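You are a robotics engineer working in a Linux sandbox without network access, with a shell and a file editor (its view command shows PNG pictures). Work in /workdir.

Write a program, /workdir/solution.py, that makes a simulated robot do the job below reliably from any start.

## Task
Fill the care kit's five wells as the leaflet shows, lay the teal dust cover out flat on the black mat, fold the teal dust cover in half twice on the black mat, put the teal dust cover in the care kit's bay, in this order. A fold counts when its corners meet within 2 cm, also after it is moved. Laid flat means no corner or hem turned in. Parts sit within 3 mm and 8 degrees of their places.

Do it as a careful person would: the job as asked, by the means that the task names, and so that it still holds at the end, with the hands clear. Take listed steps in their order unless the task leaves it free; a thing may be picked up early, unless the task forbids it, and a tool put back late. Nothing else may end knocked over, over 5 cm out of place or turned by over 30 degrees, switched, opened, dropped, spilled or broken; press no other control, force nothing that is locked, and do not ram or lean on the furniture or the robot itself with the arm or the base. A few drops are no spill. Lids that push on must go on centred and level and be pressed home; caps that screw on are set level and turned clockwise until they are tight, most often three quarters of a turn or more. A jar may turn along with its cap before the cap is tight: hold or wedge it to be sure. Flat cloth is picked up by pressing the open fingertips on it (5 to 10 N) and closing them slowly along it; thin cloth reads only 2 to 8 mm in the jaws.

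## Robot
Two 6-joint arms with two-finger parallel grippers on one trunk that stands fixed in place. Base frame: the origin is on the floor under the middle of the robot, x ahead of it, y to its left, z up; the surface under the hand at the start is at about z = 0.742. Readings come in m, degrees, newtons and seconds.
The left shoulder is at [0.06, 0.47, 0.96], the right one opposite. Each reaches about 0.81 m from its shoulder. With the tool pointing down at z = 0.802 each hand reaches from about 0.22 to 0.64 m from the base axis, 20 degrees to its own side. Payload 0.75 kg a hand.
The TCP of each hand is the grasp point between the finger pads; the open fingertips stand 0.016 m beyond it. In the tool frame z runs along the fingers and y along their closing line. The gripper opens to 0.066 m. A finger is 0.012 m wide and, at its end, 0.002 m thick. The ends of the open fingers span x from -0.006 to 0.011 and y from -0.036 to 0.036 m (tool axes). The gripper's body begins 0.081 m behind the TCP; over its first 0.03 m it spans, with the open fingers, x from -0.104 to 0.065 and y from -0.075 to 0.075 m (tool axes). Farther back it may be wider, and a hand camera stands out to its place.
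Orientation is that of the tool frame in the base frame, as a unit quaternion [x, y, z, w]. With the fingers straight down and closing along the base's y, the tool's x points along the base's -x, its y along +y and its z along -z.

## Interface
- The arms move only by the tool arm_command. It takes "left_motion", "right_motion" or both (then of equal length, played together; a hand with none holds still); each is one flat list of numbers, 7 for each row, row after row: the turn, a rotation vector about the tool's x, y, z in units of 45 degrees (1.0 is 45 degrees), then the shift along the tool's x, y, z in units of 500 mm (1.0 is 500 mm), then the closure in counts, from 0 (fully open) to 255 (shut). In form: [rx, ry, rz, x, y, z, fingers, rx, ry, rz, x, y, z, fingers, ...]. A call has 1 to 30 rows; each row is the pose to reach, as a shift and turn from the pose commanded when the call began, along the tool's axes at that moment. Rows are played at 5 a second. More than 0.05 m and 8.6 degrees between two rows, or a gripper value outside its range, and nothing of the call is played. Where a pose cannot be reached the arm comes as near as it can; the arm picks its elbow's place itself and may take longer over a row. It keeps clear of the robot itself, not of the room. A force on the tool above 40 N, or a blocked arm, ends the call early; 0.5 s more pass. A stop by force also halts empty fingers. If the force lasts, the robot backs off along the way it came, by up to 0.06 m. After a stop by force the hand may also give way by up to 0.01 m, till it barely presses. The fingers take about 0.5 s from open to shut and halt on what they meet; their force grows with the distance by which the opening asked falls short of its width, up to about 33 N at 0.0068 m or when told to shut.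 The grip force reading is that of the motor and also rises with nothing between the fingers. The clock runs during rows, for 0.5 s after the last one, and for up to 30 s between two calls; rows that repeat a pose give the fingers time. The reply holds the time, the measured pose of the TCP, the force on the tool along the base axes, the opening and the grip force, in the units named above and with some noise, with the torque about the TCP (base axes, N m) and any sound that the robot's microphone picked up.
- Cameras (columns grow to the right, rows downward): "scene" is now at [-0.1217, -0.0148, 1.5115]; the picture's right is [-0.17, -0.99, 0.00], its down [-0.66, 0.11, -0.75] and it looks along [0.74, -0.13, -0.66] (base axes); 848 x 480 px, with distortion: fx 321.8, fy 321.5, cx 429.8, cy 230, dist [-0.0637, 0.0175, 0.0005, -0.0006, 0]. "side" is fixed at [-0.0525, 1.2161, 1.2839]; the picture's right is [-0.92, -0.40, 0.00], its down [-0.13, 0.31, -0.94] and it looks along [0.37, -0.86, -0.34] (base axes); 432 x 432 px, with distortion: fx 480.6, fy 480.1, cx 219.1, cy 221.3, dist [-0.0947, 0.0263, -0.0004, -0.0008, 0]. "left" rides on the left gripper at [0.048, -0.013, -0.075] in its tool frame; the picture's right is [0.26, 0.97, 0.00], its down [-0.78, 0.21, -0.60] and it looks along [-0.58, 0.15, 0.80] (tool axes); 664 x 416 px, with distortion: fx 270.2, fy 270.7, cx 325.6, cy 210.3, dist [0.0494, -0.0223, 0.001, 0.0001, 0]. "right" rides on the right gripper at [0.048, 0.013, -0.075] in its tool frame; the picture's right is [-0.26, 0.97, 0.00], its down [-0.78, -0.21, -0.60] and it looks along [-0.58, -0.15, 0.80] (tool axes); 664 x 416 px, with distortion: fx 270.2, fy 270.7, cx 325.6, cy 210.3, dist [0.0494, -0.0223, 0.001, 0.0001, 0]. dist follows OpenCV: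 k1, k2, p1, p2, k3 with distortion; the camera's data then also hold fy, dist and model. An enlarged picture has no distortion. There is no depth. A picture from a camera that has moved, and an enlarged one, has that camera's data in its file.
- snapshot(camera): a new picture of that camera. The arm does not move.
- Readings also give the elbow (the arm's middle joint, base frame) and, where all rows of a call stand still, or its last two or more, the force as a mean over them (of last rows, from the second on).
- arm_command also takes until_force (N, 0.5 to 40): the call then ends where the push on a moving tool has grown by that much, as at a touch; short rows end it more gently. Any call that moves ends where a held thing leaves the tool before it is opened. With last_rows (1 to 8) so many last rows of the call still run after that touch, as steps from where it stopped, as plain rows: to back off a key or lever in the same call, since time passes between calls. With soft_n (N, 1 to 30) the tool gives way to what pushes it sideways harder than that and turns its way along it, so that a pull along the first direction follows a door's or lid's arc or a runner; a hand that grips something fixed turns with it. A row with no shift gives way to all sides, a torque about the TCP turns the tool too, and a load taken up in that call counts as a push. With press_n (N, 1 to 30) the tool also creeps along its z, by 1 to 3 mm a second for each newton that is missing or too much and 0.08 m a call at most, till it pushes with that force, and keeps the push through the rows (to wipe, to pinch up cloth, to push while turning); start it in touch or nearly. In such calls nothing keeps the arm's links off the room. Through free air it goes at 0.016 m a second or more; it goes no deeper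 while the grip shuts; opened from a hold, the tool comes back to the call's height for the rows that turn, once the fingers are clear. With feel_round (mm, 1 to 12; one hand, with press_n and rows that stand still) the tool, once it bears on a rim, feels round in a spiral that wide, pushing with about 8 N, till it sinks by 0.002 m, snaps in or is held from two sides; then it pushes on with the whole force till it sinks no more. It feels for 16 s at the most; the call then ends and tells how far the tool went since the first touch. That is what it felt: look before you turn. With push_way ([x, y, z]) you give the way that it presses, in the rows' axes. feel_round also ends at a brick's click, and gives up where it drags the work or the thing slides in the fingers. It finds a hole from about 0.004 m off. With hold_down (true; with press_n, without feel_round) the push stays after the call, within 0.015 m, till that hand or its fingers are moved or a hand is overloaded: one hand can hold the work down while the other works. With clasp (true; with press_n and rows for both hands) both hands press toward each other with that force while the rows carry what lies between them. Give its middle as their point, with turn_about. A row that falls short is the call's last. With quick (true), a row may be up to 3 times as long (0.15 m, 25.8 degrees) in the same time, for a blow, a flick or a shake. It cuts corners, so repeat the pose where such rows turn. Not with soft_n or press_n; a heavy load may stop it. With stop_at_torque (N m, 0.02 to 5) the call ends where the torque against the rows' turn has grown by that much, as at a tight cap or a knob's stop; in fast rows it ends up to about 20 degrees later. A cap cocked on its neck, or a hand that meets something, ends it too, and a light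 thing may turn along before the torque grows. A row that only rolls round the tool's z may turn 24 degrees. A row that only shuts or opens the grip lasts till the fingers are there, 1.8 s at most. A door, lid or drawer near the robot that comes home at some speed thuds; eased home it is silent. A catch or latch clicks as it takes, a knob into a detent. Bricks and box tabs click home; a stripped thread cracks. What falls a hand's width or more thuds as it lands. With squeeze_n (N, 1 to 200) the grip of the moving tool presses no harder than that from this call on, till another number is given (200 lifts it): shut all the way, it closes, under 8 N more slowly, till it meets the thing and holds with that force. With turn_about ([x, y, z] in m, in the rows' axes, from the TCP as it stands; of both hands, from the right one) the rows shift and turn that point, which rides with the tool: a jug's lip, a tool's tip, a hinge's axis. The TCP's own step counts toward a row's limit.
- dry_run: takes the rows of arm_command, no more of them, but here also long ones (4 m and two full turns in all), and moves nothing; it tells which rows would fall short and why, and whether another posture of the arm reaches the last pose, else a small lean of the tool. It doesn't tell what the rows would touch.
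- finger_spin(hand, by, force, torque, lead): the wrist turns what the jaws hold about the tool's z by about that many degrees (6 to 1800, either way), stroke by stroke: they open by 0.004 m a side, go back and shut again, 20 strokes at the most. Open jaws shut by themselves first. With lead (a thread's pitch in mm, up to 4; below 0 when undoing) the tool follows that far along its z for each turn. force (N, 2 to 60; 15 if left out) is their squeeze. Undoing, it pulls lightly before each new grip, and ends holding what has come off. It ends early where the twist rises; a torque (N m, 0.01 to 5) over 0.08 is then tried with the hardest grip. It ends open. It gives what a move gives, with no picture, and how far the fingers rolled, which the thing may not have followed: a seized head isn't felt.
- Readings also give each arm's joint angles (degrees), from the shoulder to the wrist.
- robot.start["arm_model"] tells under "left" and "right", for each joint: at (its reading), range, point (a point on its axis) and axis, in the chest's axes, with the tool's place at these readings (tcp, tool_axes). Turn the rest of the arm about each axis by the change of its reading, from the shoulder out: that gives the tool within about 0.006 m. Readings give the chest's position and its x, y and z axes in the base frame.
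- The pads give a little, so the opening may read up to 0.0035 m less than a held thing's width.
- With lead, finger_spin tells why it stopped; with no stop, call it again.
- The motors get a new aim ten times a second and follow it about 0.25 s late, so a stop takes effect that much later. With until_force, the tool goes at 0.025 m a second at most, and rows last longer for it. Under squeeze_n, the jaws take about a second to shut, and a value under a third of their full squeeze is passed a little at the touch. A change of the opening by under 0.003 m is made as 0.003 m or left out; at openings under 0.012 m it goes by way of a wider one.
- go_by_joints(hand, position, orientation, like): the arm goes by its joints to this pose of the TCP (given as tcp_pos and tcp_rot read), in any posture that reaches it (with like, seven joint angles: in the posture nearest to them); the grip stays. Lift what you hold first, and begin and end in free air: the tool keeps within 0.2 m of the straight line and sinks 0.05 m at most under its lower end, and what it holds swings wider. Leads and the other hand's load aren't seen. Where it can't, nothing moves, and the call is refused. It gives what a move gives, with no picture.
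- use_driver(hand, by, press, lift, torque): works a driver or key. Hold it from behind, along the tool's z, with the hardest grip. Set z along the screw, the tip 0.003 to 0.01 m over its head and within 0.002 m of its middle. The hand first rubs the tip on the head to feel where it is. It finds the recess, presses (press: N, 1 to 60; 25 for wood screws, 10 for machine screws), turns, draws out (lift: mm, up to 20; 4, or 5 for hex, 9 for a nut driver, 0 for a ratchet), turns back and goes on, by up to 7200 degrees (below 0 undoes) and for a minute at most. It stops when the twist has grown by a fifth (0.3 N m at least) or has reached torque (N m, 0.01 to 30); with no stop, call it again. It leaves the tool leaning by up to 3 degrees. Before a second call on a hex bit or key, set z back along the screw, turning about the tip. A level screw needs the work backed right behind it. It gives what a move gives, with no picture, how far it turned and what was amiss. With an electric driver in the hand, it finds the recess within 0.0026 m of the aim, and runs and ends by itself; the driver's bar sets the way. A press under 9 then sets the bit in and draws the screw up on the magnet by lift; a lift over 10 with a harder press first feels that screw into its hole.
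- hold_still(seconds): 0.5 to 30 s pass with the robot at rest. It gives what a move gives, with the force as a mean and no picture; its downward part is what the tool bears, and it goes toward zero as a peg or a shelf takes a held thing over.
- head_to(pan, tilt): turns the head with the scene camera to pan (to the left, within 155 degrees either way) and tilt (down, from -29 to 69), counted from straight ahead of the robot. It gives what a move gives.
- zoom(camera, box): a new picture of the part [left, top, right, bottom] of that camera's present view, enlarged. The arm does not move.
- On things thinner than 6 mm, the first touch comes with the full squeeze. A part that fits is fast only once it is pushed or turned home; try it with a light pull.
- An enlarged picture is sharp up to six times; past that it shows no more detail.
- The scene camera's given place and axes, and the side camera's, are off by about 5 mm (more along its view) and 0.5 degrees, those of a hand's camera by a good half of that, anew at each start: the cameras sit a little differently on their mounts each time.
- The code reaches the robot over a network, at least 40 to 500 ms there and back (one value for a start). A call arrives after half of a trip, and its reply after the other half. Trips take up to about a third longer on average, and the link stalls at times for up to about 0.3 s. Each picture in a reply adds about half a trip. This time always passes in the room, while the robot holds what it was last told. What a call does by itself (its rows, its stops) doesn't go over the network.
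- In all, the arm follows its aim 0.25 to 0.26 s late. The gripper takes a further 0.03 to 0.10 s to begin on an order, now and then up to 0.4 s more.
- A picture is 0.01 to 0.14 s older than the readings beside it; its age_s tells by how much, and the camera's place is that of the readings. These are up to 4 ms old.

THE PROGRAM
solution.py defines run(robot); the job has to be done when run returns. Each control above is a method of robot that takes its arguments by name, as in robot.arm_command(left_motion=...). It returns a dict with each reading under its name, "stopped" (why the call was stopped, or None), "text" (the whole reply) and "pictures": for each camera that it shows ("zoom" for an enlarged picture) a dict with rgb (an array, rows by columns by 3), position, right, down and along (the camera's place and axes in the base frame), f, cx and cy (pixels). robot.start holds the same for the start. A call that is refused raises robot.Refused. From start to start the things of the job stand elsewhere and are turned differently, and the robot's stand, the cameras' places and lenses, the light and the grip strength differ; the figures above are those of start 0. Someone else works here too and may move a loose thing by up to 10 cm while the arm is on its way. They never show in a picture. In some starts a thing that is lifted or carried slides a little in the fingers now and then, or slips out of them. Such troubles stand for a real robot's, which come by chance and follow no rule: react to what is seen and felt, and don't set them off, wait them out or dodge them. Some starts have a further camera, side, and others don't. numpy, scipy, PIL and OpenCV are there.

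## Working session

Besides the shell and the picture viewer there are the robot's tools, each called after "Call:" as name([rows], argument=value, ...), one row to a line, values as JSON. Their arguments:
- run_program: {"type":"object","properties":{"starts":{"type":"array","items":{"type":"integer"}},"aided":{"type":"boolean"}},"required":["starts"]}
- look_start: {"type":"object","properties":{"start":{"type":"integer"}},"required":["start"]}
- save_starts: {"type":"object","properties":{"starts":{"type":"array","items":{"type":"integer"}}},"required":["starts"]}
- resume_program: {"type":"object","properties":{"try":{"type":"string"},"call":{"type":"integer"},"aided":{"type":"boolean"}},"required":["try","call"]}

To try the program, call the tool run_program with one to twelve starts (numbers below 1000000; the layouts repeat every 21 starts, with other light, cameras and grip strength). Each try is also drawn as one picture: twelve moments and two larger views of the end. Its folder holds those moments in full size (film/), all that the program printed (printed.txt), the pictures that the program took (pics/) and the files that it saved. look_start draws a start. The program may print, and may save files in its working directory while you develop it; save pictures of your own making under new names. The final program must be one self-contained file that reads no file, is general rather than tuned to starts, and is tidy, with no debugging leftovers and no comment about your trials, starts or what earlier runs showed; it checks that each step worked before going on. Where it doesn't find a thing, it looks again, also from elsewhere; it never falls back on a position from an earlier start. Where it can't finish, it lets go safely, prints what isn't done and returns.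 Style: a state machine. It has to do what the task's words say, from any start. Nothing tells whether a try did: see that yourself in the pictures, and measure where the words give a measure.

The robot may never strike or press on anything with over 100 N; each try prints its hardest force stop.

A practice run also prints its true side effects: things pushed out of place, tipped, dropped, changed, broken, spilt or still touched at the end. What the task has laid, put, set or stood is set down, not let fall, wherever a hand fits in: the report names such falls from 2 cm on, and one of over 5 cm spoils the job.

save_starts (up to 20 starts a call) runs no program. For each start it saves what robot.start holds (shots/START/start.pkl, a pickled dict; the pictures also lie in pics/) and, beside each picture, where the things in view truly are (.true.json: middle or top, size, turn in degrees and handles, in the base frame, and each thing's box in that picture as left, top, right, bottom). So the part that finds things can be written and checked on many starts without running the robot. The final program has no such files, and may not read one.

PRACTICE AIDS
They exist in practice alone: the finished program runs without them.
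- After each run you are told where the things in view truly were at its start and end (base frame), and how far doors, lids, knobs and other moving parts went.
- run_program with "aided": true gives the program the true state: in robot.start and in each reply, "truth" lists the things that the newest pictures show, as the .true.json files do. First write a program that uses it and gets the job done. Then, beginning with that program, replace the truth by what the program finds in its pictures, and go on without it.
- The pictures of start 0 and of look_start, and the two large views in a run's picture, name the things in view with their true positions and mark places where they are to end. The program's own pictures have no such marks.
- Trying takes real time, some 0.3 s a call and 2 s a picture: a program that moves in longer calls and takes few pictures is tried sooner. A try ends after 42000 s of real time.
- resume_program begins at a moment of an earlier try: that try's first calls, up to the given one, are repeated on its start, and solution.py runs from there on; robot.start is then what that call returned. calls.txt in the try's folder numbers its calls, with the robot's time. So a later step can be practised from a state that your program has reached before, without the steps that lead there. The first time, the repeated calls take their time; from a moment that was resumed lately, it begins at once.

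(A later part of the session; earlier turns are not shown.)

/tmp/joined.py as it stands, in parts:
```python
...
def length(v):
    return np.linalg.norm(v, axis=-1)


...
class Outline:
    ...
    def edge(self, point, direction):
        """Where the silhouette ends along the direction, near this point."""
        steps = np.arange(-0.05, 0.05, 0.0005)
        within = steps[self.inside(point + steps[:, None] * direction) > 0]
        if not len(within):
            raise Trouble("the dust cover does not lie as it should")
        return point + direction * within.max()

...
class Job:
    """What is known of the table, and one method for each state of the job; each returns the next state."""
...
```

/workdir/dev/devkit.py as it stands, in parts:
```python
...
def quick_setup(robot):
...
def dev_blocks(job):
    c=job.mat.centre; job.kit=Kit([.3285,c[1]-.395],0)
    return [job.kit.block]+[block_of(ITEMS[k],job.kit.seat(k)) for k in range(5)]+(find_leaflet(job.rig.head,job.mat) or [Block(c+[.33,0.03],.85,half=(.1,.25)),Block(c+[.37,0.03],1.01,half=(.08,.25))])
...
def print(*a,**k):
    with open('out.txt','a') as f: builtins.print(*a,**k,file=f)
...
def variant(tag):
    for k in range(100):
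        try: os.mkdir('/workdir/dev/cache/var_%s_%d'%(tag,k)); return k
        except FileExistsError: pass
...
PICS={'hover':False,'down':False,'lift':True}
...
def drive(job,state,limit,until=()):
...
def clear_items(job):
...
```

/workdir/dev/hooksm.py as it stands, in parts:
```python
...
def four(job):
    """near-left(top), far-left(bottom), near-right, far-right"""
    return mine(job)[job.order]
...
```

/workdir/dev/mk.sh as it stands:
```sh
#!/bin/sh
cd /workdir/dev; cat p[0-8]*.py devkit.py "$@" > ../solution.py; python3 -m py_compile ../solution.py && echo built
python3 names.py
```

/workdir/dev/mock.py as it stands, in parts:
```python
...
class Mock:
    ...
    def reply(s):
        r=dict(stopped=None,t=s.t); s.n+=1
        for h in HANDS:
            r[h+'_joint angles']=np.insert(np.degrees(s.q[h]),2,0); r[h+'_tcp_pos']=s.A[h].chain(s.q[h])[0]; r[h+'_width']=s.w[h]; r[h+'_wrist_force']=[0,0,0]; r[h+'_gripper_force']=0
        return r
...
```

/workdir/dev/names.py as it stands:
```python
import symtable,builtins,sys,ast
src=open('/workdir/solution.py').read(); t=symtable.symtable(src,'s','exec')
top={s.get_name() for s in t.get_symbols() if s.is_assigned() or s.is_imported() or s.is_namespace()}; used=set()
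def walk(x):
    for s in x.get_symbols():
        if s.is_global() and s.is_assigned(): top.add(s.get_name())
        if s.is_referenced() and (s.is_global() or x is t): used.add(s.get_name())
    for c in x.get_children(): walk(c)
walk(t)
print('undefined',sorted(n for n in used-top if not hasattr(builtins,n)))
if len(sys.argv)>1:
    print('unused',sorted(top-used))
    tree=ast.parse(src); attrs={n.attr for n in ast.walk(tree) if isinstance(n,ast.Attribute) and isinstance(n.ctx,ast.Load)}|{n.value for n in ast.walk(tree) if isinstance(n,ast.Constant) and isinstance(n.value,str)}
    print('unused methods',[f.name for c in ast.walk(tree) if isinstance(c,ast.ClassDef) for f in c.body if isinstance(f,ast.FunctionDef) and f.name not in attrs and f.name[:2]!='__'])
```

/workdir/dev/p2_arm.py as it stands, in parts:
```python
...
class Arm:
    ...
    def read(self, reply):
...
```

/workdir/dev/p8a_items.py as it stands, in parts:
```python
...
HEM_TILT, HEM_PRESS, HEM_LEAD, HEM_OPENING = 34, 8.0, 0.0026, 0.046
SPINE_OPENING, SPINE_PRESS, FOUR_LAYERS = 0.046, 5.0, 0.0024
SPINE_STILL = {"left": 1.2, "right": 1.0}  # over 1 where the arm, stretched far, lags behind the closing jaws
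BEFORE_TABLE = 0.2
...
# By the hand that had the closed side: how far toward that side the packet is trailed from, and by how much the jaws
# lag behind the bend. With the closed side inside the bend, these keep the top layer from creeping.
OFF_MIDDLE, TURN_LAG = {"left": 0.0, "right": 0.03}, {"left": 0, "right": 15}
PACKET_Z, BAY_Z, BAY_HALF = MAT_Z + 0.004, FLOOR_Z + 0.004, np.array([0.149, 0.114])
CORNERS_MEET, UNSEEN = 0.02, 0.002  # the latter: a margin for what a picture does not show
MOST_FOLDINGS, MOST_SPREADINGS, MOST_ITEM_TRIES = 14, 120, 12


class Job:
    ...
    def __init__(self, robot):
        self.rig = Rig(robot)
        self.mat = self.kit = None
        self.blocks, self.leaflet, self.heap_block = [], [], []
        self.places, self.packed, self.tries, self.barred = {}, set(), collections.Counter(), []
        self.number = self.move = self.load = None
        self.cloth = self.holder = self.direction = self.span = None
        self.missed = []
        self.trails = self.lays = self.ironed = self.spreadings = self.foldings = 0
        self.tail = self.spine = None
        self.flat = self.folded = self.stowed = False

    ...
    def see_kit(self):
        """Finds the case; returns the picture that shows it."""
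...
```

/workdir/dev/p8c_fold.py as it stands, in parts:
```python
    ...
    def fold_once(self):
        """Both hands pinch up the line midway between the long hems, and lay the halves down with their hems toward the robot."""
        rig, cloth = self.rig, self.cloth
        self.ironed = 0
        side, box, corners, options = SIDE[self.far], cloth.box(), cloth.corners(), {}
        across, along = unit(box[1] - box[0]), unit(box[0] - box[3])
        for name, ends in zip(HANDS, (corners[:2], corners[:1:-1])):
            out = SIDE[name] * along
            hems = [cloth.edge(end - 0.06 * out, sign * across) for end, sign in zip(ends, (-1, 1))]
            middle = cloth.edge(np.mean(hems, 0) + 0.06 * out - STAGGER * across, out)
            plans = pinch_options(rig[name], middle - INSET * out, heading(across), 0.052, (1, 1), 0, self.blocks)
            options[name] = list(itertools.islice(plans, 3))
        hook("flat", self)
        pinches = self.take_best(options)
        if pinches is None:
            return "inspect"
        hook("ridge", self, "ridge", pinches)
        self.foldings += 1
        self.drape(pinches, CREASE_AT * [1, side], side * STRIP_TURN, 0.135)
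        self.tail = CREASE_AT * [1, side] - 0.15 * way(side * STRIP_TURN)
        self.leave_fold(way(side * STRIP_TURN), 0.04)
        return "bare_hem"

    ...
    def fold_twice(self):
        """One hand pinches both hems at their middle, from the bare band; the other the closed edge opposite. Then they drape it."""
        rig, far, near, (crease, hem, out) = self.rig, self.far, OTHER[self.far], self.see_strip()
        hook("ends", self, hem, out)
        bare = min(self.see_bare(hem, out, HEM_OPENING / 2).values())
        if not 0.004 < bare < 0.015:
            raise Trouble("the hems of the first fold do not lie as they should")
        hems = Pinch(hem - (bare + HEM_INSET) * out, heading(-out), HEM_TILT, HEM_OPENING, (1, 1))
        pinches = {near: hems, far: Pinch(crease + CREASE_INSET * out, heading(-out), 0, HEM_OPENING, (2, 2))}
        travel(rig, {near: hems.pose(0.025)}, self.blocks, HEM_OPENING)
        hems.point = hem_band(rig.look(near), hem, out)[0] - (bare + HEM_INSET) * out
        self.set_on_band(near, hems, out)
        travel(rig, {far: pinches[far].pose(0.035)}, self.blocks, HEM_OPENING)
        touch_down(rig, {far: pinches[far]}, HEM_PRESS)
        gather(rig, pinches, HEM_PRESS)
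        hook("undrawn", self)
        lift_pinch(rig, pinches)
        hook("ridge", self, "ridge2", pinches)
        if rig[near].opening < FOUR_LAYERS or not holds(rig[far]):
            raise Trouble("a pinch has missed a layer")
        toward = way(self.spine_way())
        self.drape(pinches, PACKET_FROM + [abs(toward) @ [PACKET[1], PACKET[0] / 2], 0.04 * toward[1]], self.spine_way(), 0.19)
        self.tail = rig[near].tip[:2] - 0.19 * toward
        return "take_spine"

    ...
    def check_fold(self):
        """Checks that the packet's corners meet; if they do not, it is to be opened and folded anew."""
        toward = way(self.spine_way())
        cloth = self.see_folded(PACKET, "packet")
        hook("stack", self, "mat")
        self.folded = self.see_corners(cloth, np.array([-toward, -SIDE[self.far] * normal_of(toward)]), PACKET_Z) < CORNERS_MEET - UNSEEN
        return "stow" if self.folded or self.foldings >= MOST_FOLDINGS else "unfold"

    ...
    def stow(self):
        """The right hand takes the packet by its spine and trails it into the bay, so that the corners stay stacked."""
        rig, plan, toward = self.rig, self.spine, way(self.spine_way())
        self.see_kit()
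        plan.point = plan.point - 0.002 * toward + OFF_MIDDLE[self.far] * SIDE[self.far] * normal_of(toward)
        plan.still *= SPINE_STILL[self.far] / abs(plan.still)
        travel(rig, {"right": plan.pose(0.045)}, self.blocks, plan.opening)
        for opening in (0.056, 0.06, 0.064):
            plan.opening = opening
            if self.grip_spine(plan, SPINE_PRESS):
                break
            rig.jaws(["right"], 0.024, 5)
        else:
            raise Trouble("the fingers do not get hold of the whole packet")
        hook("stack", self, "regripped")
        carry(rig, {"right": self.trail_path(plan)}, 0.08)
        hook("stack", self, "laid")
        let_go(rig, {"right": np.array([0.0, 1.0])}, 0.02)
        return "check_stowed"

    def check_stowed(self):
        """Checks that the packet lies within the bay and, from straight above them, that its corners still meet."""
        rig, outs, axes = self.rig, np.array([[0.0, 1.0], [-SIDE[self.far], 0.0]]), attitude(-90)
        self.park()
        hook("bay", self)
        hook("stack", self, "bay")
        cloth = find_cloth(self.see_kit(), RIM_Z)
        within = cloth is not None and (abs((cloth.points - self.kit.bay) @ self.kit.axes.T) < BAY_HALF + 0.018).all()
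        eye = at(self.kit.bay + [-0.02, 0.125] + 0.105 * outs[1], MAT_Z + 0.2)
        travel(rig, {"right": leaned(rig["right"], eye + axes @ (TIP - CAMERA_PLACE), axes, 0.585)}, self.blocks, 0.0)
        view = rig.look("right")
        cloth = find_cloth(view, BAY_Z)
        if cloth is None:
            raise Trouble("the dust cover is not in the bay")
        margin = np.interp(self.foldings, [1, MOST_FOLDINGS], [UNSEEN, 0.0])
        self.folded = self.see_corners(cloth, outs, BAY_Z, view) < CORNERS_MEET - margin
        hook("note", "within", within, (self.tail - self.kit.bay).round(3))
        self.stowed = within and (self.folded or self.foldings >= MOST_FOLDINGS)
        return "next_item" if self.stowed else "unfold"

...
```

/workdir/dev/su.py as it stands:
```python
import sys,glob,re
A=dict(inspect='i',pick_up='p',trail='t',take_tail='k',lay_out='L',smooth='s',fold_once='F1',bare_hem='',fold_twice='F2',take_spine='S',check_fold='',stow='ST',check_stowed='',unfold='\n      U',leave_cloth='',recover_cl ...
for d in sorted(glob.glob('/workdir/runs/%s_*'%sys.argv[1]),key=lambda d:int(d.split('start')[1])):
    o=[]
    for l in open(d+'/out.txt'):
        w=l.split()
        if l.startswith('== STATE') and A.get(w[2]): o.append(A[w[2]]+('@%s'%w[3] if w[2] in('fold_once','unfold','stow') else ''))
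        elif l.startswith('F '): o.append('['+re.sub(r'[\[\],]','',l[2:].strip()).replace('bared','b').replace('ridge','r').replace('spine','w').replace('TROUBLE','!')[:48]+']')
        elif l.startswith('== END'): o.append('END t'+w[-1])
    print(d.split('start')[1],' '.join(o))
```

```bash
cd /workdir/dev && cat exp69.py; cat V69 | tail -20; cat r69.sh; echo ----; cat exp68.py; echo ----; cat hooksu.py
```

```text
_h1=hook1
def hook1(kind,*a):
    job=JOB; rig=job.rig
    if kind in('down','shut'):
        p=a[1].get('right'); r=rig['right']; e=way(job.spine_way()); ax=r.pose[1]
        if kind=='shut': keep(job,rig.look('right'),'g'+kind)
        F=[r.tip+s*ax[:,1]*r.opening/2-at(p.point,MAT_Z) for s in np.sign(ax[:2,1]@e)*np.array([-1,1])]
        print('F',kind,'inner/outer',[I([f[:2]@e,f[:2]@normal_of(e),f[2]]) for f in F],r.force)
    elif kind!='hover': _h1(kind,*a)
def prep(robot):
    global JOB
    spy,job,rig=quick_setup(robot); JOB=job; PICS.clear(); rig.look('scene')
    job.order=list(np.argsort(-mine(job)[:,2])); hook('stack',job,'mat'); return job
def run(robot):
    job=prep(robot); v=open('/workdir/dev/V69').read().split('\n')[variant('e69')]; print('F VARIANT',v)
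    e=way(job.spine_way()); p=job.spine
    def LAY(n): p.layers=tuple(n*bool(k) for k in p.layers)
    def DEPTH(d): p.point=job.cloth.edge(p.point,e)+(.03-d)*e
    print('F edge',I((job.cloth.edge(p.point,e)-p.point)@e))
    globals().update(LAY=LAY,DEPTH=DEPTH,job=job); exec(v,globals())
    try: job.stow()
    except Trouble as t: print("F TROUBLE",t)
LAY(2.5)
OFF_MIDDLE['left']=.03
LAY(3);DEPTH(.028)
LAY(3);DEPTH(.028);OFF_MIDDLE['left']=.03
LAY(3);DEPTH(.028)
LAY(3);DEPTH(.028);OFF_MIDDLE['left']=.03
DEPTH(.05);OFF_MIDDLE['left']=.045
DEPTH(.05);OFF_MIDDLE['left']=.045
LAY(3);DEPTH(.05);OFF_MIDDLE['left']=.03
LAY(3);DEPTH(.05);OFF_MIDDLE['left']=.03
LAY(2.2);DEPTH(.052);OFF_MIDDLE['left']=.045
LAY(2.2);DEPTH(.052);OFF_MIDDLE['left']=.045
for r in "$@"; do for d in ../runs/${r}_*; do echo $(basename $d); grep "^F" $d/out.txt | grep -v "^F mat\|^F spine" | cut -c3-170; grep -A12 Traceback $d/out.txt $d/printed.txt; done; done
----

_ck=ckpt
def ckpt(job,**kw):
    if kw['state'] in('fold_once','stow','unfold','leave_cloth','recover_item','free_hands'): _ck(job,**kw)
def run(robot):
    global JOB
    import traceback
    spy=Spy(robot); JOB=job=Job(spy); state='survey'; fails=collections.Counter(); t0=time.time()
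    while state!='end':
        print('== STATE',state,spy.n,'t %.0f'%spy.t,time.strftime('%H:%M:%S')); ckpt(job,state=state)
        if time.time()-t0>5400 and state in('inspect','unfold'): print('F CAPPED'); break
        try: state=getattr(job,state)()
        except (Trouble,spy.Refused,ValueError,IndexError) as e:
            print('F SLIP' if isinstance(e,Slip) else 'F TROUBLE',state,e); fails[state]+=1
            if not isinstance(e,Trouble): print(traceback.format_exc())
            state=FALLBACKS[state] if fails[state]<MOST_FAILURES else 'give_up'
    print('== END',state,spy.n,spy.t)
----

def I(a): return (np.asarray(a)*1e3).round().astype(int).tolist()
def hook(kind,*a):
    try:
        if kind=='note': print('  ',*a)
        elif kind=='close': print('F seen',('mat','bay')[a[1] is not None],round(a[3]*1e3,1) if a[3]<9 else a[3])
        elif kind=='bared': print('F bared',I(list(a[2].values())))
        elif kind=='spine': print('F spine',round(a[0].rig['right'].opening*1e3,1))
        elif kind=='ridge' and a[1]!='half': print('F',a[1],[round(a[0].rig[h].opening*1e3,1) for h in HANDS])
        elif kind=='seated': print('   seated',a[1],I(a[2]),round(a[3],2))
        elif kind=='kit': print('   kit',a[0].kit.centre.round(4),round(heading(a[0].kit.axes[0]),1))
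        elif kind=='plan': m=a[0].move; print('   plan',ITEMS[a[0].number].name,m.name,m.packs,a[0].places[a[0].number].foot.round(3),a[0].places[a[0].number].axis.round(2),m.goal.foot.round(3))
        elif kind=='review': print('   review',round(a[1],2),I(a[2]-a[0].foot),a[3])
        elif kind=='astray': print('   astray',a[1])
        elif kind=='felt': print('   felt')
        elif kind=='see' and a[0].cloth is not None: print('   see',a[2],a[0].rig.robot.n,round(a[0].cloth.area,4),a[0].cloth.centre.round(3))
    except Exception as e: print('hook',kind,e)
```

```bash
cd /workdir/dev && cat p8b_spread.py; grep -n "def note" -A22 p2_arm.py; grep -n "class Rig" -A16 p2_arm.py
```

```text
    # ------------------------------------------------------------ spreading the cloth

    def see_cloth(self, tag):
        for grow in ((0.04, 0.08), (0.2, 0.45)):
            camera = self.rig.enlarge(at(self.mat.place((MAT_HALF + grow) * [[-1, -1], [1, -1], [1, 1], [-1, 1]]), MAT_Z))
            self.cloth = find_cloth(camera)
            hook("see", self, camera, tag)
            if self.cloth is not None and (self.holder or not self.cloth.cut_off):
                break
        if self.cloth is None:
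            raise Trouble("the dust cover is not in sight")
        return self.cloth

    def bluntness(self, cloth, slack):
        """By how much the bluntest corner falls short; endless unless the whole rectangle shows and lies on the mat.

        A curl in the corner that the folds bring to the top is worth laying the cloth once more.
        """
        if cloth.area < 0.975 * CLOTH.prod():
            return math.inf
        corners, tips = cloth.hem_corners(), cloth.corners()
        sides = length(corners - np.roll(corners, -1, 0)) - np.tile(CLOTH, 2)
        blunt = ((corners - tips) * unit(corners - cloth.centre)).sum(1)
        hook("note", "flat?", round(cloth.area / CLOTH.prod(), 3), sides.round(3), blunt.round(3), self.mat.local(tips).round(3).tolist())
        whole = (sides > -SHORTFALLS - slack).all() and (abs(self.mat.local(tips)) < MAT_HALF + slack).all()
        curled = blunt[0 if self.far == "left" else 3] > 0.005 and not self.ironed and self.lays < 4
        return blunt.max() if whole and not curled else math.inf

    def inspect(self):
        """Decides from the cloth's silhouette whether it is to be spread, smoothed or folded."""
        self.holder = None
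        self.park()
        cloth = self.see_cloth("inspect")
        blunt = self.bluntness(cloth, 0.003 * bool(self.ironed))
        self.flat = blunt < (-math.inf, 0.012, 0.016)[self.ironed]
        if self.flat:
            return "fold_once"
        if blunt < 0.022 and self.ironed < 2:
            return "smooth"
        self.ironed = 0
        self.spreadings += 1
        if self.spreadings > MOST_SPREADINGS:
            return "report"
        hems = cloth.long_hems()
        hook("note", "hems", [round(hem[0], 2) for hem in hems])
        for doubt, *tips in hems:
            pinches = doubt < min(1.2 + 0.35 * self.trails, hems[0][0] + 0.12) and self.lays < 5 and self.plan_pair(cloth, tips)
            if pinches:
                self.lays += 1
                if not self.take(pinches):
                    return "inspect"
                self.span, self.trails = HEM_SPAN, 0
                return "lay_out"
        self.lays = 0
        return "pick_up"

    def plan_pair(self, cloth, tips):
        """Pinches for the left and the right hand at these two tips, or None.

        A tip that stands up seems to lie farther out than it does, so after a miss it is taken farther in.
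        """
        pinches = {}
        for name, tip, other in zip(HANDS, tips, tips[::-1]):
            misses = sum(length(point - tip.point) < 0.06 for point in self.missed)
            tip = tip._replace(point=tip.point + 0.013 * min(misses, 3) * unit(tip.inward + unit(self.rig.head.pos[:2] - tip.point)))
            pinches[name] = plan_tip_pinch(self.rig[name], cloth, tip, self.blocks, other.point, 145)
        if None in pinches.values():
            return None
        gap = between_hands(*(plan.pose() for plan in pinches.values()))
        return pinches if gap > 0.02 else None

    def take(self, pinches, tries=1):
        """Pinches the cloth; unless every hand gets hold of it, they all put it down again."""
        held = pinch(self.rig, pinches, self.blocks, tries)
        if len(held) == len(pinches):
            self.missed = []
            return True
        hook("note", "a pinch missed the dust cover")
        self.missed += [plan.point for name, plan in pinches.items() if name not in held]
        self.put_down(pinches)
        return False

    def put_down(self, names):
        rig = self.rig
        held = [name for name in names if holds(rig[name])]
        if held:
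            rig.move({name: [leaned(rig[name], at(rig[name].tip, MAT_Z + 0.012), rig[name].pose[1], 0.585)] for name in held}, 0.1)
        let_go(rig, dict.fromkeys(names, np.zeros(2)))

    def pick_up(self):
        """Takes the tip that looks most like a corner."""
        cloth, options = self.cloth, []
        for tip, name in itertools.product(cloth.tips, HANDS):
            plan = plan_tip_pinch(self.rig[name], cloth, tip, self.blocks)
            if plan:
                missed = sum(length(point - plan.point) < 0.03 for point in self.missed)
                options.append((max(tip.angle, 100) / 20 + 10 * tip.clutter + 0.3 * plan.cost + missed, name, plan))
        if not options:
            raise Trouble("no hand can pinch the dust cover where it lies")
        _, name, plan = min(options, key=lambda option: option[0])
        if not self.take({name: plan}):
            return "inspect"
        self.holder = name
        return "trail"

    def trail(self):
        """Lets the cloth hang from one hand and trails it over the mat: what hung lowest is a corner."""
        rig, name = self.rig, self.holder
        arm, side, middle = rig[name], SIDE[name], self.mat.centre
        spot, direction = np.array([middle[0] - 0.1, np.clip(-0.11 * side, middle[1] - 0.17, middle[1] + 0.25)]), way(72 * side)
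        azimuth, tip = azimuth_of(arm.pose[1]), arm.tip
        place = arm.shoulder[:2] + way(arm.bearing(tip)) * np.clip(length(tip[:2] - arm.shoulder[:2]), 0.36, 0.66)
        carry(rig, {name: [upright(arm, at((tip[:2] + place) / 2, max(tip[2], 0.88)), azimuth), upright(arm, at(place, 1.03), azimuth),
                           upright(arm, at((place + spot) / 2, 1.16), azimuth), upright(arm, at(spot, 1.27), arm.bearing(spot))]}, 0.18)
        rig.wait(1.0)
        carry(rig, {name: [upright(arm, at(spot + direction * out, z), arm.bearing(spot))
                           for out, z in ((0.1, 1.2), (0.22, 1.09), (0.33, 0.99), (0.44, 0.95))]})
        self.direction, self.trails = direction, self.trails + 1
        return "take_tail"

    def tail_of(self, cloth):
        tip = min(cloth.tips, key=lambda tip: tip.point @ self.direction)
        outermost = cloth.points[np.argmin(cloth.points @ self.direction)]
        return tip if (tip.point - outermost) @ self.direction < 0.015 else cloth.tip_at(outermost)

    def take_tail(self):
        """The other hand takes the end that trailed last; if it cannot, that end is to be picked up afresh."""
        rig, other = self.rig, OTHER[self.holder]
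        for _ in range(3):
            cloth = self.see_cloth("tail")
            tail = self.tail_of(cloth)
            hook("note", "tail", tail, "reach", length(at(tail.point, MAT_Z) - rig[self.holder].tip))
            plan = plan_tip_pinch(rig[other], cloth, tail, self.blocks, rig[self.holder].tip)
            if plan is None or between_hands(plan.pose(), rig[self.holder].pose) < 0.03:
                break
            if pinch(rig, {other: plan}, self.blocks):
                self.span = DIAGONAL_SPAN
                return "lay_out"
            let_go(rig, {other: -self.direction})
            self.park([other])
        self.heap(tail.point + 0.28 * self.direction)
        return "inspect"

    def heap(self, place):
        """Sets what the holding hand has down on the mat."""
        name, self.holder = self.holder, None
        arm = self.rig[name]
        place = self.mat.place(np.clip(self.mat.local(place), [0.1, 0.17] - MAT_HALF, MAT_HALF - [0.1, 0.13]))
        carry(self.rig, {name: [upright(arm, at(place, MAT_Z + 0.04), azimuth_of(arm.pose[1]))]}, 0.16)
        let_go(self.rig, {name: np.zeros(2)}, 0.04)

    def carry_pair(self, steps, speed=0.13):
        """Both hands, pointing toward each other, through steps of (x, y, z, distance between them, dip)."""
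        carry(self.rig, {name: [pointing_in(self.rig[name], [x, y + SIDE[name] * apart / 2, z], dip, -90)
                                for x, y, z, apart, dip in steps] for name in HANDS}, speed)

    def lay_out(self):
        """Draws the cloth taut between the hands, lets it down before the table, and trails it over the edge onto the mat.

        Held by a long hem, it lands flat; held by opposite corners, it lands with a long hem on top.
        """
        rig, (x, y) = self.rig, self.mat.centre + [np.interp(self.mat.centre[1], [-0.18, -0.1], [-0.012, 0]), self.span / 2 - 0.206]
        left, right = (rig[name].tip for name in HANDS)
        middle, apart = (left + right) / 2, min(length(left - right), self.span - 0.01)
        self.carry_pair([(middle[0] / 2 + 0.19, (middle[1] + y) / 2, 0.99, apart, 75), (x - 0.13, y, 1.1, apart, 65),
                         (x - 0.21, y, 1.1, apart, 62)])
        while apart < self.span:
            apart = min(apart + 0.02, self.span)
            self.carry_pair([(x - 0.21, y, 1.1, apart, 62)], 0.05)
            reached = length(rig["left"].tip - rig["right"].tip)
            hook("note", "stretch", round(apart, 3), round(reached, 4), rig["left"].force, rig["right"].force)
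            if reached < apart - (0.006 if self.span == HEM_SPAN else 0.004):
                apart = reached - 0.005
                break
        self.carry_pair([(x - 0.275, y, 1.08, apart, 62), (x - 0.275, y, 1.01, apart, 62)])
        hook("hung", self)
        short = 0.0 if self.span == HEM_SPAN else 0.04
        self.carry_pair([(x + ahead - short * share, y, z, apart, dip) for ahead, z, dip, share in (
            (-0.18, 0.95, 60, 0.15), (-0.08, 0.865, 60, 0.4), (0.02, 0.8, 60, 0.7), (0.07, 0.77, 58, 0.9),
            (0.097, 0.757, 58, 1), (0.106, 0.752, 58, 1))], 0.11)
        hook("laid", self)
        draw_out(rig, HANDS)
        return "inspect"

    def smooth(self):
        """Strokes out the four corners, which curl where they were pinched."""
        corners = self.cloth.hem_corners()
        self.ironed += 1
        for pair in (corners[1:3], corners[[0, 3]]):
            iron(self.rig, {name: plan_stroke(self.rig[name], corner, unit(np.sign(corner - self.cloth.centre) * [1.2, 1.0]), self.blocks)
                            for name, corner in zip(HANDS, pair)}, self.blocks)
        return "inspect"

179:    def note(self, reply):
180-        for arm in self.arms.values():
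181-            arm.read(reply)
182-        self.stopped = reply["stopped"] or ("out of reach" if "out of reach" in reply.get("text", "") else None)
183-        return reply
184-
185-    def wait(self, seconds):
186-        self.note(self.robot.hold_still(seconds=seconds))
187-
188-    def jump(self, name, q):
189-        """Goes to a posture by the joints, in free air; after it the arm's aim is known exactly."""
190-        arm = self[name]
191-        aim = q - arm.play(q)[0]
192-        pos, axes = arm.chain(aim)[:2]
193-        like = np.insert(np.degrees(aim), 2, 0.0)
194-        for _ in range(3):
195-            reply = self.note(self.robot.go_by_joints(hand=name, position=pos.tolist(), like=like.tolist(),
196-                                                      orientation=Rotation.from_matrix(axes).as_quat().tolist()))
197-            if not reply["stopped"]:
198-                arm.aim, arm.adrift = aim, False
199-                return
200-            for other in self.arms.values():
201-                other.lose_aim()
166:class Rig:
167-    """The robot's controls, in true coordinates and with the joints' sag and friction made up for."""
168-
169-    def __init__(self, robot):
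170-        self.robot = robot
171-        self.arms = {name: Arm(name, robot.start) for name in HANDS}
172-        self.stopped = None
173-        self.head_turn, self.head_shift = np.eye(3), np.zeros(3)
174-        self.head = None
175-
176-    def __getitem__(self, name):
177-        return self.arms[name]
178-
179-    def note(self, reply):
180-        for arm in self.arms.values():
181-            arm.read(reply)
182-        self.stopped = reply["stopped"] or ("out of reach" if "out of reach" in reply.get("text", "") else None)
```

```bash
cd /workdir/dev && python3 - <<'E'
import re
def sub(f,a,b):
    s=open(f).read(); assert s.count(a)==1,(f,a,s.count(a)); open(f,'w').write(s.replace(a,b))
sub('p2_arm.py','''        self.stopped = None
        self.head_turn''','''        self.stopped, self.clock = None, 0.0
        self.head_turn''')
sub('p2_arm.py','''            arm.read(reply)
        self.stopped =''','''            arm.read(reply)
        self.clock = reply.get("t", self.clock)
        self.stopped =''')
sub('p8a_items.py','SPINE_OPENING, SPINE_PRESS, FOUR_LAYERS = 0.046, 5.0, 0.0024\n','SPINE_OPENING, SPINE_PRESS, SPINE_INSET = 0.046, 5.0, 0.025\nBOTH_HEMS, FOUR_LAYERS = 0.0027, 0.0024  # the least openings that the jaws read with these in them\n')
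sub('p8a_items.py','''# lag behind the bend. With the closed side inside the bend, these keep the top layer from creeping.
OFF_MIDDLE, TURN_LAG = {"left": 0.0, "right": 0.03}''','''# lag behind the bend. These keep the top layer from creeping.
OFF_MIDDLE, TURN_LAG = {"left": 0.035, "right": 0.03}''')
sub('p8a_items.py','MOST_FOLDINGS, MOST_SPREADINGS, MOST_ITEM_TRIES = 14, 120, 12\n','REFOLD_TILL, SPREAD_TILL = 5400.0, 6000.0  # seconds on the robot\'s clock\nMOST_ITEM_TRIES = 12\n')
sub('p8a_items.py','self.trails = self.lays = self.ironed = self.spreadings = self.foldings = 0','self.trails = self.lays = self.ironed = 0')
sub('p8b_spread.py','''        self.spreadings += 1
        if self.spreadings > MOST_SPREADINGS:''','''        if self.rig.clock > SPREAD_TILL:''')
sub('p8c_fold.py','        self.foldings += 1\n','')
sub('p8c_fold.py','if rig[near].opening < FOUR_LAYERS or','if rig[near].opening < BOTH_HEMS or')
sub('p8c_fold.py','return "stow" if self.folded or self.foldings >= MOST_FOLDINGS else "unfold"','return "stow" if self.folded or self.rig.clock > REFOLD_TILL else "unfold"')
sub('p8c_fold.py','np.interp(self.foldings, [1, MOST_FOLDINGS], [UNSEEN, 0.0])','np.interp(rig.clock, [REFOLD_TILL / 3, REFOLD_TILL], [UNSEEN, 0.0])')
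sub('p8c_fold.py','(self.folded or self.foldings >= MOST_FOLDINGS)','(self.folded or rig.clock > REFOLD_TILL)')
sub('p8c_fold.py','''        self.see_kit()
        plan.point = plan.point - 0.002''','''        self.see_kit()
        if self.far == "left":
            plan.point = self.cloth.edge(plan.point, toward) - SPINE_INSET * toward
        plan.point = plan.point - 0.002''')
E
grep -n "foldings\|spreadings\|MOST_FOLD\|MOST_SPREAD" p*.py devkit.py hooksu.py exp68.py su.py
sed -i 's/time.time()-t0>5400/time.time()-t0>3300/' exp68.py
./mk.sh hooksm.py exp64.py && timeout 250 python3 mock52.py "[0,1,2]" "Job.see_corners=lambda *a:0; Job.check_stowed=lambda s:None" | grep -v "^\[" | tail -20
```

```text
built
undefined []
   ('handover', 15, 53.01207537461829, 40)
   take_spine t125 g26 b20 l str 0.584 q5 0.83 ln 32 r str 0.490 q5 0.21 ln 41
  packet on mat [ 0.0045 -0.0675]
   check_fold t130 g104 b100 l str 0.412 q5 1.57 ln 0 r str 0.488 q5 0.43 ln 40
   ('swerve', np.float64(0.3294318343445468), np.float64(-0.07000000000000002))
   stow t155 g7 b100 l str 0.412 q5 1.57 ln 0 r str 0.573 q5 0.29 ln 40
   check_stowed t155 g142 b100 l str 0.412 q5 1.57 ln 0 r str 0.488 q5 1.13 ln 20
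===== 2 -0.18 [ 0.4753 -0.1775]
   fold_once t36 g45 b100 l str 0.585 q5 0.48 ln 23 r str 0.457 q5 0.71 ln 4
   bare_hem t56 g59 b69 l str 0.584 q5 1.06 ln 23 r str 0.471 q5 0.81 ln 1
   fold_twice t97 g23 b16 l str 0.583 q5 0.39 ln 34 r str 0.580 q5 1.06 ln 8
   leans [array([ -0., -32.]), array([-0.,  0.])]
   ('swerve', np.float64(2.3784883346566232), np.float64(0.23999999999999985))
   ('handover', 0, 264.7324922514411, -34)
   take_spine t127 g20 b26 l str 0.567 q5 0.89 ln 34 r str 0.583 q5 0.87 ln 35
  packet on mat [-0.0053 -0.0056]
   check_fold t132 g99 b100 l str 0.411 q5 1.52 ln 0 r str 0.573 q5 1.03 ln 35
   ('swerve', np.float64(3.044892226457762), np.float64(0.23999999999999985))
   stow t160 g-8 b100 l str 0.411 q5 1.52 ln 0 r str 0.578 q5 0.69 ln 35
   check_stowed t160 g90 b100 l str 0.411 q5 1.52 ln 0 r str 0.490 q5 1.27 ln 20
```

```bash
cd /workdir/dev && ls -t hooks*.py exp6*.py | head -20; cat $(ls -t hooks*.py | sed -n 2p) | head -80; nproc
```

```text
exp68.py
exp69.py
hooksu.py
exp67.py
exp66.py
exp64.py
exp65.py
hooksm.py
exp63.py
exp62.py
exp61.py
exp60.py
hooksx.py
exp6.py
_hook=hook
def hook(*a):
    try: hook1(*a)
    except Trouble as e: print('hook',e)
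    except Exception:
        import traceback; print(traceback.format_exc())
def seen(job): return job.rig.robot.thing('cover') is not None
def four(job):
    """near-left(top), far-left(bottom), near-right, far-right"""
    return mine(job)[job.order]
def I(a): return (np.asarray(a)*1e3).round().astype(int).tolist()
def ws(job): return [round(job.rig[h].opening*1e3,1) for h in (job.far,OTHER[job.far])]
def ctx(job): return dict(far=getattr(job,'far',None),mat=(job.mat.centre,job.mat.turn),C=four(job) if seen(job) and hasattr(job,'order') else None)
def around(p,dx,dy,zs): return np.array([[p[0]+a,p[1]+b,z] for a in(-dx,dx) for b in(-dy,dy) for z in zs])
def ridge_frame(job):
    rig=job.rig
    if job.second:
        H,O=rig[OTHER[job.far]].tip,rig[job.far].tip; e=unit((H-O)[:2]); return H,e,-normal_of(e)
    L,R=rig['left'].tip,rig['right'].tip; e=unit((L-R)[:2]); return (L+R)/2,e,-normal_of(e)
def hook1(kind,*a):
    job=JOB; rig=job.rig
    if kind=='flat':
        C=mine(job); job.order=[int(np.argmax(C[:,:2]@v)) for v in ((-1,1),(1,1),(-1,-1),(1,-1))]; job.second=False; C=four(job)
        print('F flat z',I(C[:,2]-MAT_Z),'sides',I(length(C[[0,2,0,1]]-C[[1,3,2,3]])))
    elif kind in('ridge','pairs'):
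        tag=a[1]+('2' if job.second and a[1][-1]!='2' else ''); m=(rig['left'].tip+rig['right'].tip)/2
        if tag=='ridge': keep(job,rig.enlarge(around(m,.17,.25,(MAT_Z,m[2]))),tag,**ctx(job))
        elif tag in('half','hanging'): return
        elif tag=='laid': rig.look('scene')
        elif tag=='hanging2': keep(job,rig.enlarge(around(m,.04,.13,(m[2]+.02,m[2]-.25))),tag,**ctx(job))
        elif tag=='laid2': rig.look('scene')
        else:
            keep(job,rig.enlarge(around(m,.12,.25,(MAT_Z,m[2]))),tag,**ctx(job))
        o,e,n=ridge_frame(job); C=four(job)
        print('F %-8s'%tag,'ridge-wise',I((C[:,:2]-o[:2])@e),'cross',I((C[:,:2]-o[:2])@n),'z',I(C[:,2]-MAT_Z),ws(job))
    elif kind=='strip':
        _,along,out,P=a; job.second=True; C=four(job); job.frame=(P[1],out,along)
        print('F strip    out',I((C[:,:2]-P[1])@out),'along',I((C[:,:2]-P[1])@along),'z',I(C[:,2]-MAT_Z),'width',I((P[1]-P[0])@out),'skew',I((P[1]-P[0])@along),P[0].round(3))
    elif kind=='bared':
        o,out,along=job.frame; keep(job,a[1],'bared',**ctx(job)); C=four(job)
        print('F bared    out',I((C[:,:2]-o)@out),'along',I((C[:,:2]-o)@along),'bare',I(list(a[2].values())))
    elif kind=='spine':
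        if a[1]=='down': pass
        else: print('F spine    w %.1f'%(rig['right'].opening*1e3),'tip',I(rig['right'].tip-at(job.spine.point,MAT_Z)))
    elif kind=='undrawn':
        o,out,along=job.frame; keep(job,rig.enlarge(around(o-.06*out,.1,.22,(MAT_Z,))),'undrawn',**ctx(job)); C=four(job)
        print('F undrawn  out',I((C[:,:2]-o)@out),'along',I((C[:,:2]-o)@along))
    elif kind=='tent':
        P=a[1]; h=OTHER[job.far]; o,out,along=job.frame
        keep(job,rig.enlarge(around(o-.06*out,.09,.08,(MAT_Z,MAT_Z+.02))),'tent',**ctx(job)); C=four(job)
        print('F tent     out',I((C[:,:2]-o)@out),'along',I((C[:,:2]-o)@along),ws(job))
    elif kind in('hover','down','shut','lift','astride','opened','over'):
        _,P=a
        if getattr(job,'second',0) and 0:
            for h,p in P.items():
                tag=kind+('O' if h==job.far else 'H'); (kind=='shut' and h!=job.far) and keep(job,rig.look(h),tag,**ctx(job))
                if kind!='hover': print('   ',tag,'off',I(rig[h].pose[0]-p.pose(.035*(kind=='lift'),None if kind=='down' else 0)[0]),'w %.1f'%(rig[h].opening*1e3),lean(rig,h))
    elif kind=='stack':
        tag=a[1]; job.second=False
        if tag in('laid','handed','regripped'): rig.look('scene')
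        if tag=='half': keep(job,rig.enlarge(around(rig['right'].tip+[0,.08,0],.14,.16,(MAT_Z,.87))),tag,**ctx(job))
        if 0: m=at(job.spine.point-.09*way(job.spine_way()),MAT_Z); keep(job,rig.enlarge(around(m,.15,.15,(MAT_Z,))),tag,**ctx(job))
        C=four(job); c=C.mean(0); gap=length(C[:,None]-C[None]).max(); plan=length(C[:,None,:2]-C[None,:,:2]).max()
        e=way(job.spine_way() if tag not in('laid','bay','half','tidy') else -90); R=C-at(c,MAT_Z); R=np.c_[R[:,:2]@e,R[:,:2]@normal_of(e),R[:,2]]
        print('F %-8s'%tag,I(R),'GAP %.0f plan %.0f top %.0f'%(gap*1e3,plan*1e3,(rig.robot.thing('cover')['top_z']-MAT_Z)*1e3),'' if tag not in('laid','bay') else 'from bay %s'%I(c[:2]-job.kit.bay))
        if gap<.08 and tag in('bay',): keep(job,rig.enlarge(around(c,.06,.09,(MAT_Z,))),'stack'+tag,**ctx(job))
    elif kind=='close':
        if a[1]: keep(job,a[1],'wide',bay=job.kit.bay,**ctx(job))
        keep(job,a[2],'close' if a[1] else 'stackmat',bay=job.kit.bay,**ctx(job)); print('F seen %.0f'%(a[3]*1e3))
    elif kind=='ends': pass
    elif kind=='endsx':
        _,hem,out=a; C=four(job)
        for sgn in(-1,1):
            spot=hem+sgn*.19*normal_of(out); cam=rig.enlarge(at([spot+p*normal_of(out)+q*out for p in(-.06,.06) for q in(-.06,.04)],MAT_Z)); keep(job,cam,'end',hem=hem,out=out,sgn=sgn,**ctx(job))
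            print('F end',sgn,I([hem_band(cam,hem+sgn*d*normal_of(out),out)[1] for d in(.16,.19)]))
    elif kind=='stroke':
        _,S,tag=a
        for n,s in S.items():
            if tag=='down': print('  STROKE',n,s.corner,'out %.0f az %.0f tilt %d steep %.0f'%(heading(s.out),s.azimuth,s.tilt,np.degrees(s.steepest)))
            if tag in('over','down'): keep(job,rig.look(n),'scoop'+tag)
2
```

```bash
cd /workdir/dev && for f in exp64.py exp66.py exp67.py; do echo "--- $f"; cat $f; done; grep -n "def clear_items" -A22 devkit.py; grep -n "def quick_setup" -A25 devkit.py; cat rr.py | head -40
```

```text
--- exp64.py
def run(robot):
    global JOB
    spy,job,rig=quick_setup(robot); JOB=job; PICS.clear()
    drive(job,job.kw['state'] if robot.start['t']>0 else 'next_item',1400)
--- exp66.py
_cf=Job.check_fold
def cf(job):
    _cf(job); C=four(job); return 'stow' if length(C[:,None]-C[None]).max()<.035 else 'end'
Job.check_fold=cf
def run(robot):
    global JOB,TAUTEN
    spy,job,rig=quick_setup(robot); JOB=job; PICS.clear()
    job.blocks=dev_blocks(job); job.leaflet=job.blocks[6:]; clear_items(job)
    if job.mat.centre[1]>0: CREEP['left'],TAUTEN=((.004,.002),(.008,.002),(.004,.004))[variant('e66')%3]
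    else: CREEP['right'],TAUTEN=((.002,.002),(.002,.004))[variant('e66r')%2]
    print('F VARIANT',CREEP['left' if job.mat.centre[1]>0 else 'right'],TAUTEN)
    drive(job,'inspect',450,('unfold','next_item'))
--- exp67.py
_cf=Job.check_fold
def cf(job):
    _cf(job); C=four(job); return 'stow' if length(C[:,None]-C[None]).max()<.035 else 'end'
Job.check_fold=cf
def run(robot):
    global JOB
    spy,job,rig=quick_setup(robot); JOB=job; PICS.clear()
    job.blocks=dev_blocks(job); job.leaflet=job.blocks[6:]; clear_items(job)
    if job.mat.centre[1]>0: v=SPINE_STILL['left']=(1.2,1.45)[variant('e67')%2]
    else:
        v=OFF_MIDDLE['right'],TURN_LAG['right'],w=((.015,25,-15),(.018,15,-22))[variant('e67r')%2]; Job.spine_way=lambda s:w
    print('F VARIANT',v)
    drive(job,'inspect',450,('unfold','next_item'))
185:def clear_items(job):
186-    rig=job.rig; arm=rig['left']; c=job.mat.centre[1]; P=[]
187-    for k in range(5):
188-        t=item_truth(rig.robot,k)
189-        if t and t[0][1]<c+.42: P.append((np.array(t[0][:2]),ITEMS[k].radius))
190-    path=[]
191-    for p,r in sorted(P,key=lambda e:-e[0][1]):
192-        w=ITEMS[0].radius; a=p-[0,r+.018]; b=np.array([np.clip(p[0],.33,.66),c+.45])
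193-        path+=[leaned(arm,at(s,z),attitude(-90,0),.58) for s,z in((a,.87),(a,.752),(b,.752),(b-[0,.02],.87))]
194-    if not path: return
195-    try:
196-        travel(rig,{'left':path[0]},job.blocks,.006)
197-        for i in range(0,len(path),4):
198-            if not rig.move({'left':path[i:i+4]},.22): rig.move({'left':[lifted(arm,arm.pose,.9)]})
199-    except Trouble as e: print('clear',e)
200-    job.park()
55:def quick_setup(robot):
56-    if robot.start['t']>0: return resumed(robot)
57-    spy=Spy(robot); job=Job(spy); rig=job.rig; fn='/workdir/dev/cache/cal_%s.pkl'%start_key(robot)
58-    job.survey()
59-    if os.path.exists(fn): use_cal(job,fn)
60-    else:
61-        job.calibrate(); d={h:rig[h].fit for h in HANDS}; d['mat']=(job.mat.centre,job.mat.turn); d['head']=(rig.head_turn,rig.head_shift)
62-        pickle.dump(d,open('cal_%s.pkl'%start_key(robot),'wb'))
63-    return spy,job,rig
64-def dev_blocks(job):
65-    c=job.mat.centre; job.kit=Kit([.3285,c[1]-.395],0)
66-    return [job.kit.block]+[block_of(ITEMS[k],job.kit.seat(k)) for k in range(5)]+(find_leaflet(job.rig.head,job.mat) or [Block(c+[.33,0.03],.85,half=(.1,.25)),Block(c+[.37,0.03],1.01,half=(.08,.25))])
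67-def gaps(job,tag):
68-    t=job.rig.robot.thing('cover')
69-    if t is None: return print(tag,'no truth')
70-    C=np.array(t['own_corners']); D=length(C[:,None]-C[None]); P=length(C[:,None,:2]-C[None,:,:2])
71-    print('G %-9s n%d t%.0f top %.3f rel %s max %.0f plan %.0f sides %s w %s'%(tag,job.rig.robot.n,job.rig.robot.t,t['top_z'],np.round((C-np.r_[C[:,:2].mean(0),MAT_Z])*1e3).astype(int).tolist(),D.max()*1e3,P.max()*1e3,np.round(length(C-np.roll(C,-1,0))*1e3).astype(int),[round(job.rig[h].opening*1e3,1) for h in HANDS]))
72-def mine(job):
73-    """true corners in the program's frame"""
74-    C=own(job.rig.robot); c=job.mat.centre[1]; c=min((.12,.07,-.08,-.18),key=lambda v:abs(v-c)); return np.c_[job.mat.place(C[:,:2]-[.48,c]),C[:,2]]
75-def frame(job,tag,origin=None,bay=False):
76-    if job.rig.robot.thing('cover') is None or job.along is None or tag in('ridge','hanging'): return
77-    C=mine(job); F=np.array([job.along,job.out]) if not(bay or tag=='laid') else np.array([[0,1],[-SIDE[job.turner],0]])
78-    o=C[:,:2].mean(0) if origin is None else origin[:2]; R=np.c_[(C[:,:2]-o)@F.T,C[:,2]-MAT_Z]*1e3
79-    if tag=='strip':
80-        i=int(np.argmin(C[:,0])); job.order=[i,i^1,3-(i^1),3-i]
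import sys,glob,re,numpy as np
for d in [d for r in sys.argv[1:] for d in sorted(glob.glob('/workdir/runs/%s_*'%r),key=lambda d:int(d.split('start')[1]))]:
    s=int(d.split('start')[1]); cp=s%21 in(0,1,6,8,9,13,15,17,19); o=[0,1,3,2] if cp else [2,3,1,0]; v=''; R={}; T={}
    for l in open(d+'/out.txt'):
        if l.startswith('F VARIANT'): v=l[10:].strip()
        if l.startswith('F spine'): w=l[11:].strip()
        m=re.match(r'F (handed|mat|regripped|bay) +(\[\[.*?\]\]) GAP (\d+) plan (\d+) top (\d+)(.*)',l)
        if m:
            R[m[1]]=np.array(eval(m[2]))[o]; T[m[1]]=m[5]; f=lambda a:' '.join('%3d'%x for x in a)
            if m[1]=='handed': w0=w
            if m[1]=='bay' and 'mat' in R:
                a,b=R['regripped']-R['mat'],R['bay']-R['regripped']
                print('%s %2d%s %s top %s | %-22s | grip al %s ac %s | trail al %s ac %s | %s/%s'%(d[14:17],s,'-+'[cp],v[:12],T['mat'],w,f(a[:,0]),f(a[:,1]),f(b[:,0]),f(b[:,1]),m[3],m[4]))
```

```bash
cd /workdir/dev && cat > exp70.py <<'E'
_cf=Job.check_fold
def cf(job):
    _cf(job); C=four(job); return 'stow' if length(C[:,None]-C[None]).max()<.035 else 'end'
Job.check_fold=cf
def run(robot):
    global JOB
    spy,job,rig=quick_setup(robot); JOB=job; PICS.clear()
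    job.blocks=dev_blocks(job); job.leaflet=job.blocks[6:]; clear_items(job)
    v=OFF_MIDDLE['left']=(.035,.05)[variant('e70')%2]
    print('F VARIANT',v)
    drive(job,'inspect',450,('unfold','next_item'))
E
./mk.sh hooksm.py exp70.py; ls cache | wc -l
```

```text
built
undefined []
66
```

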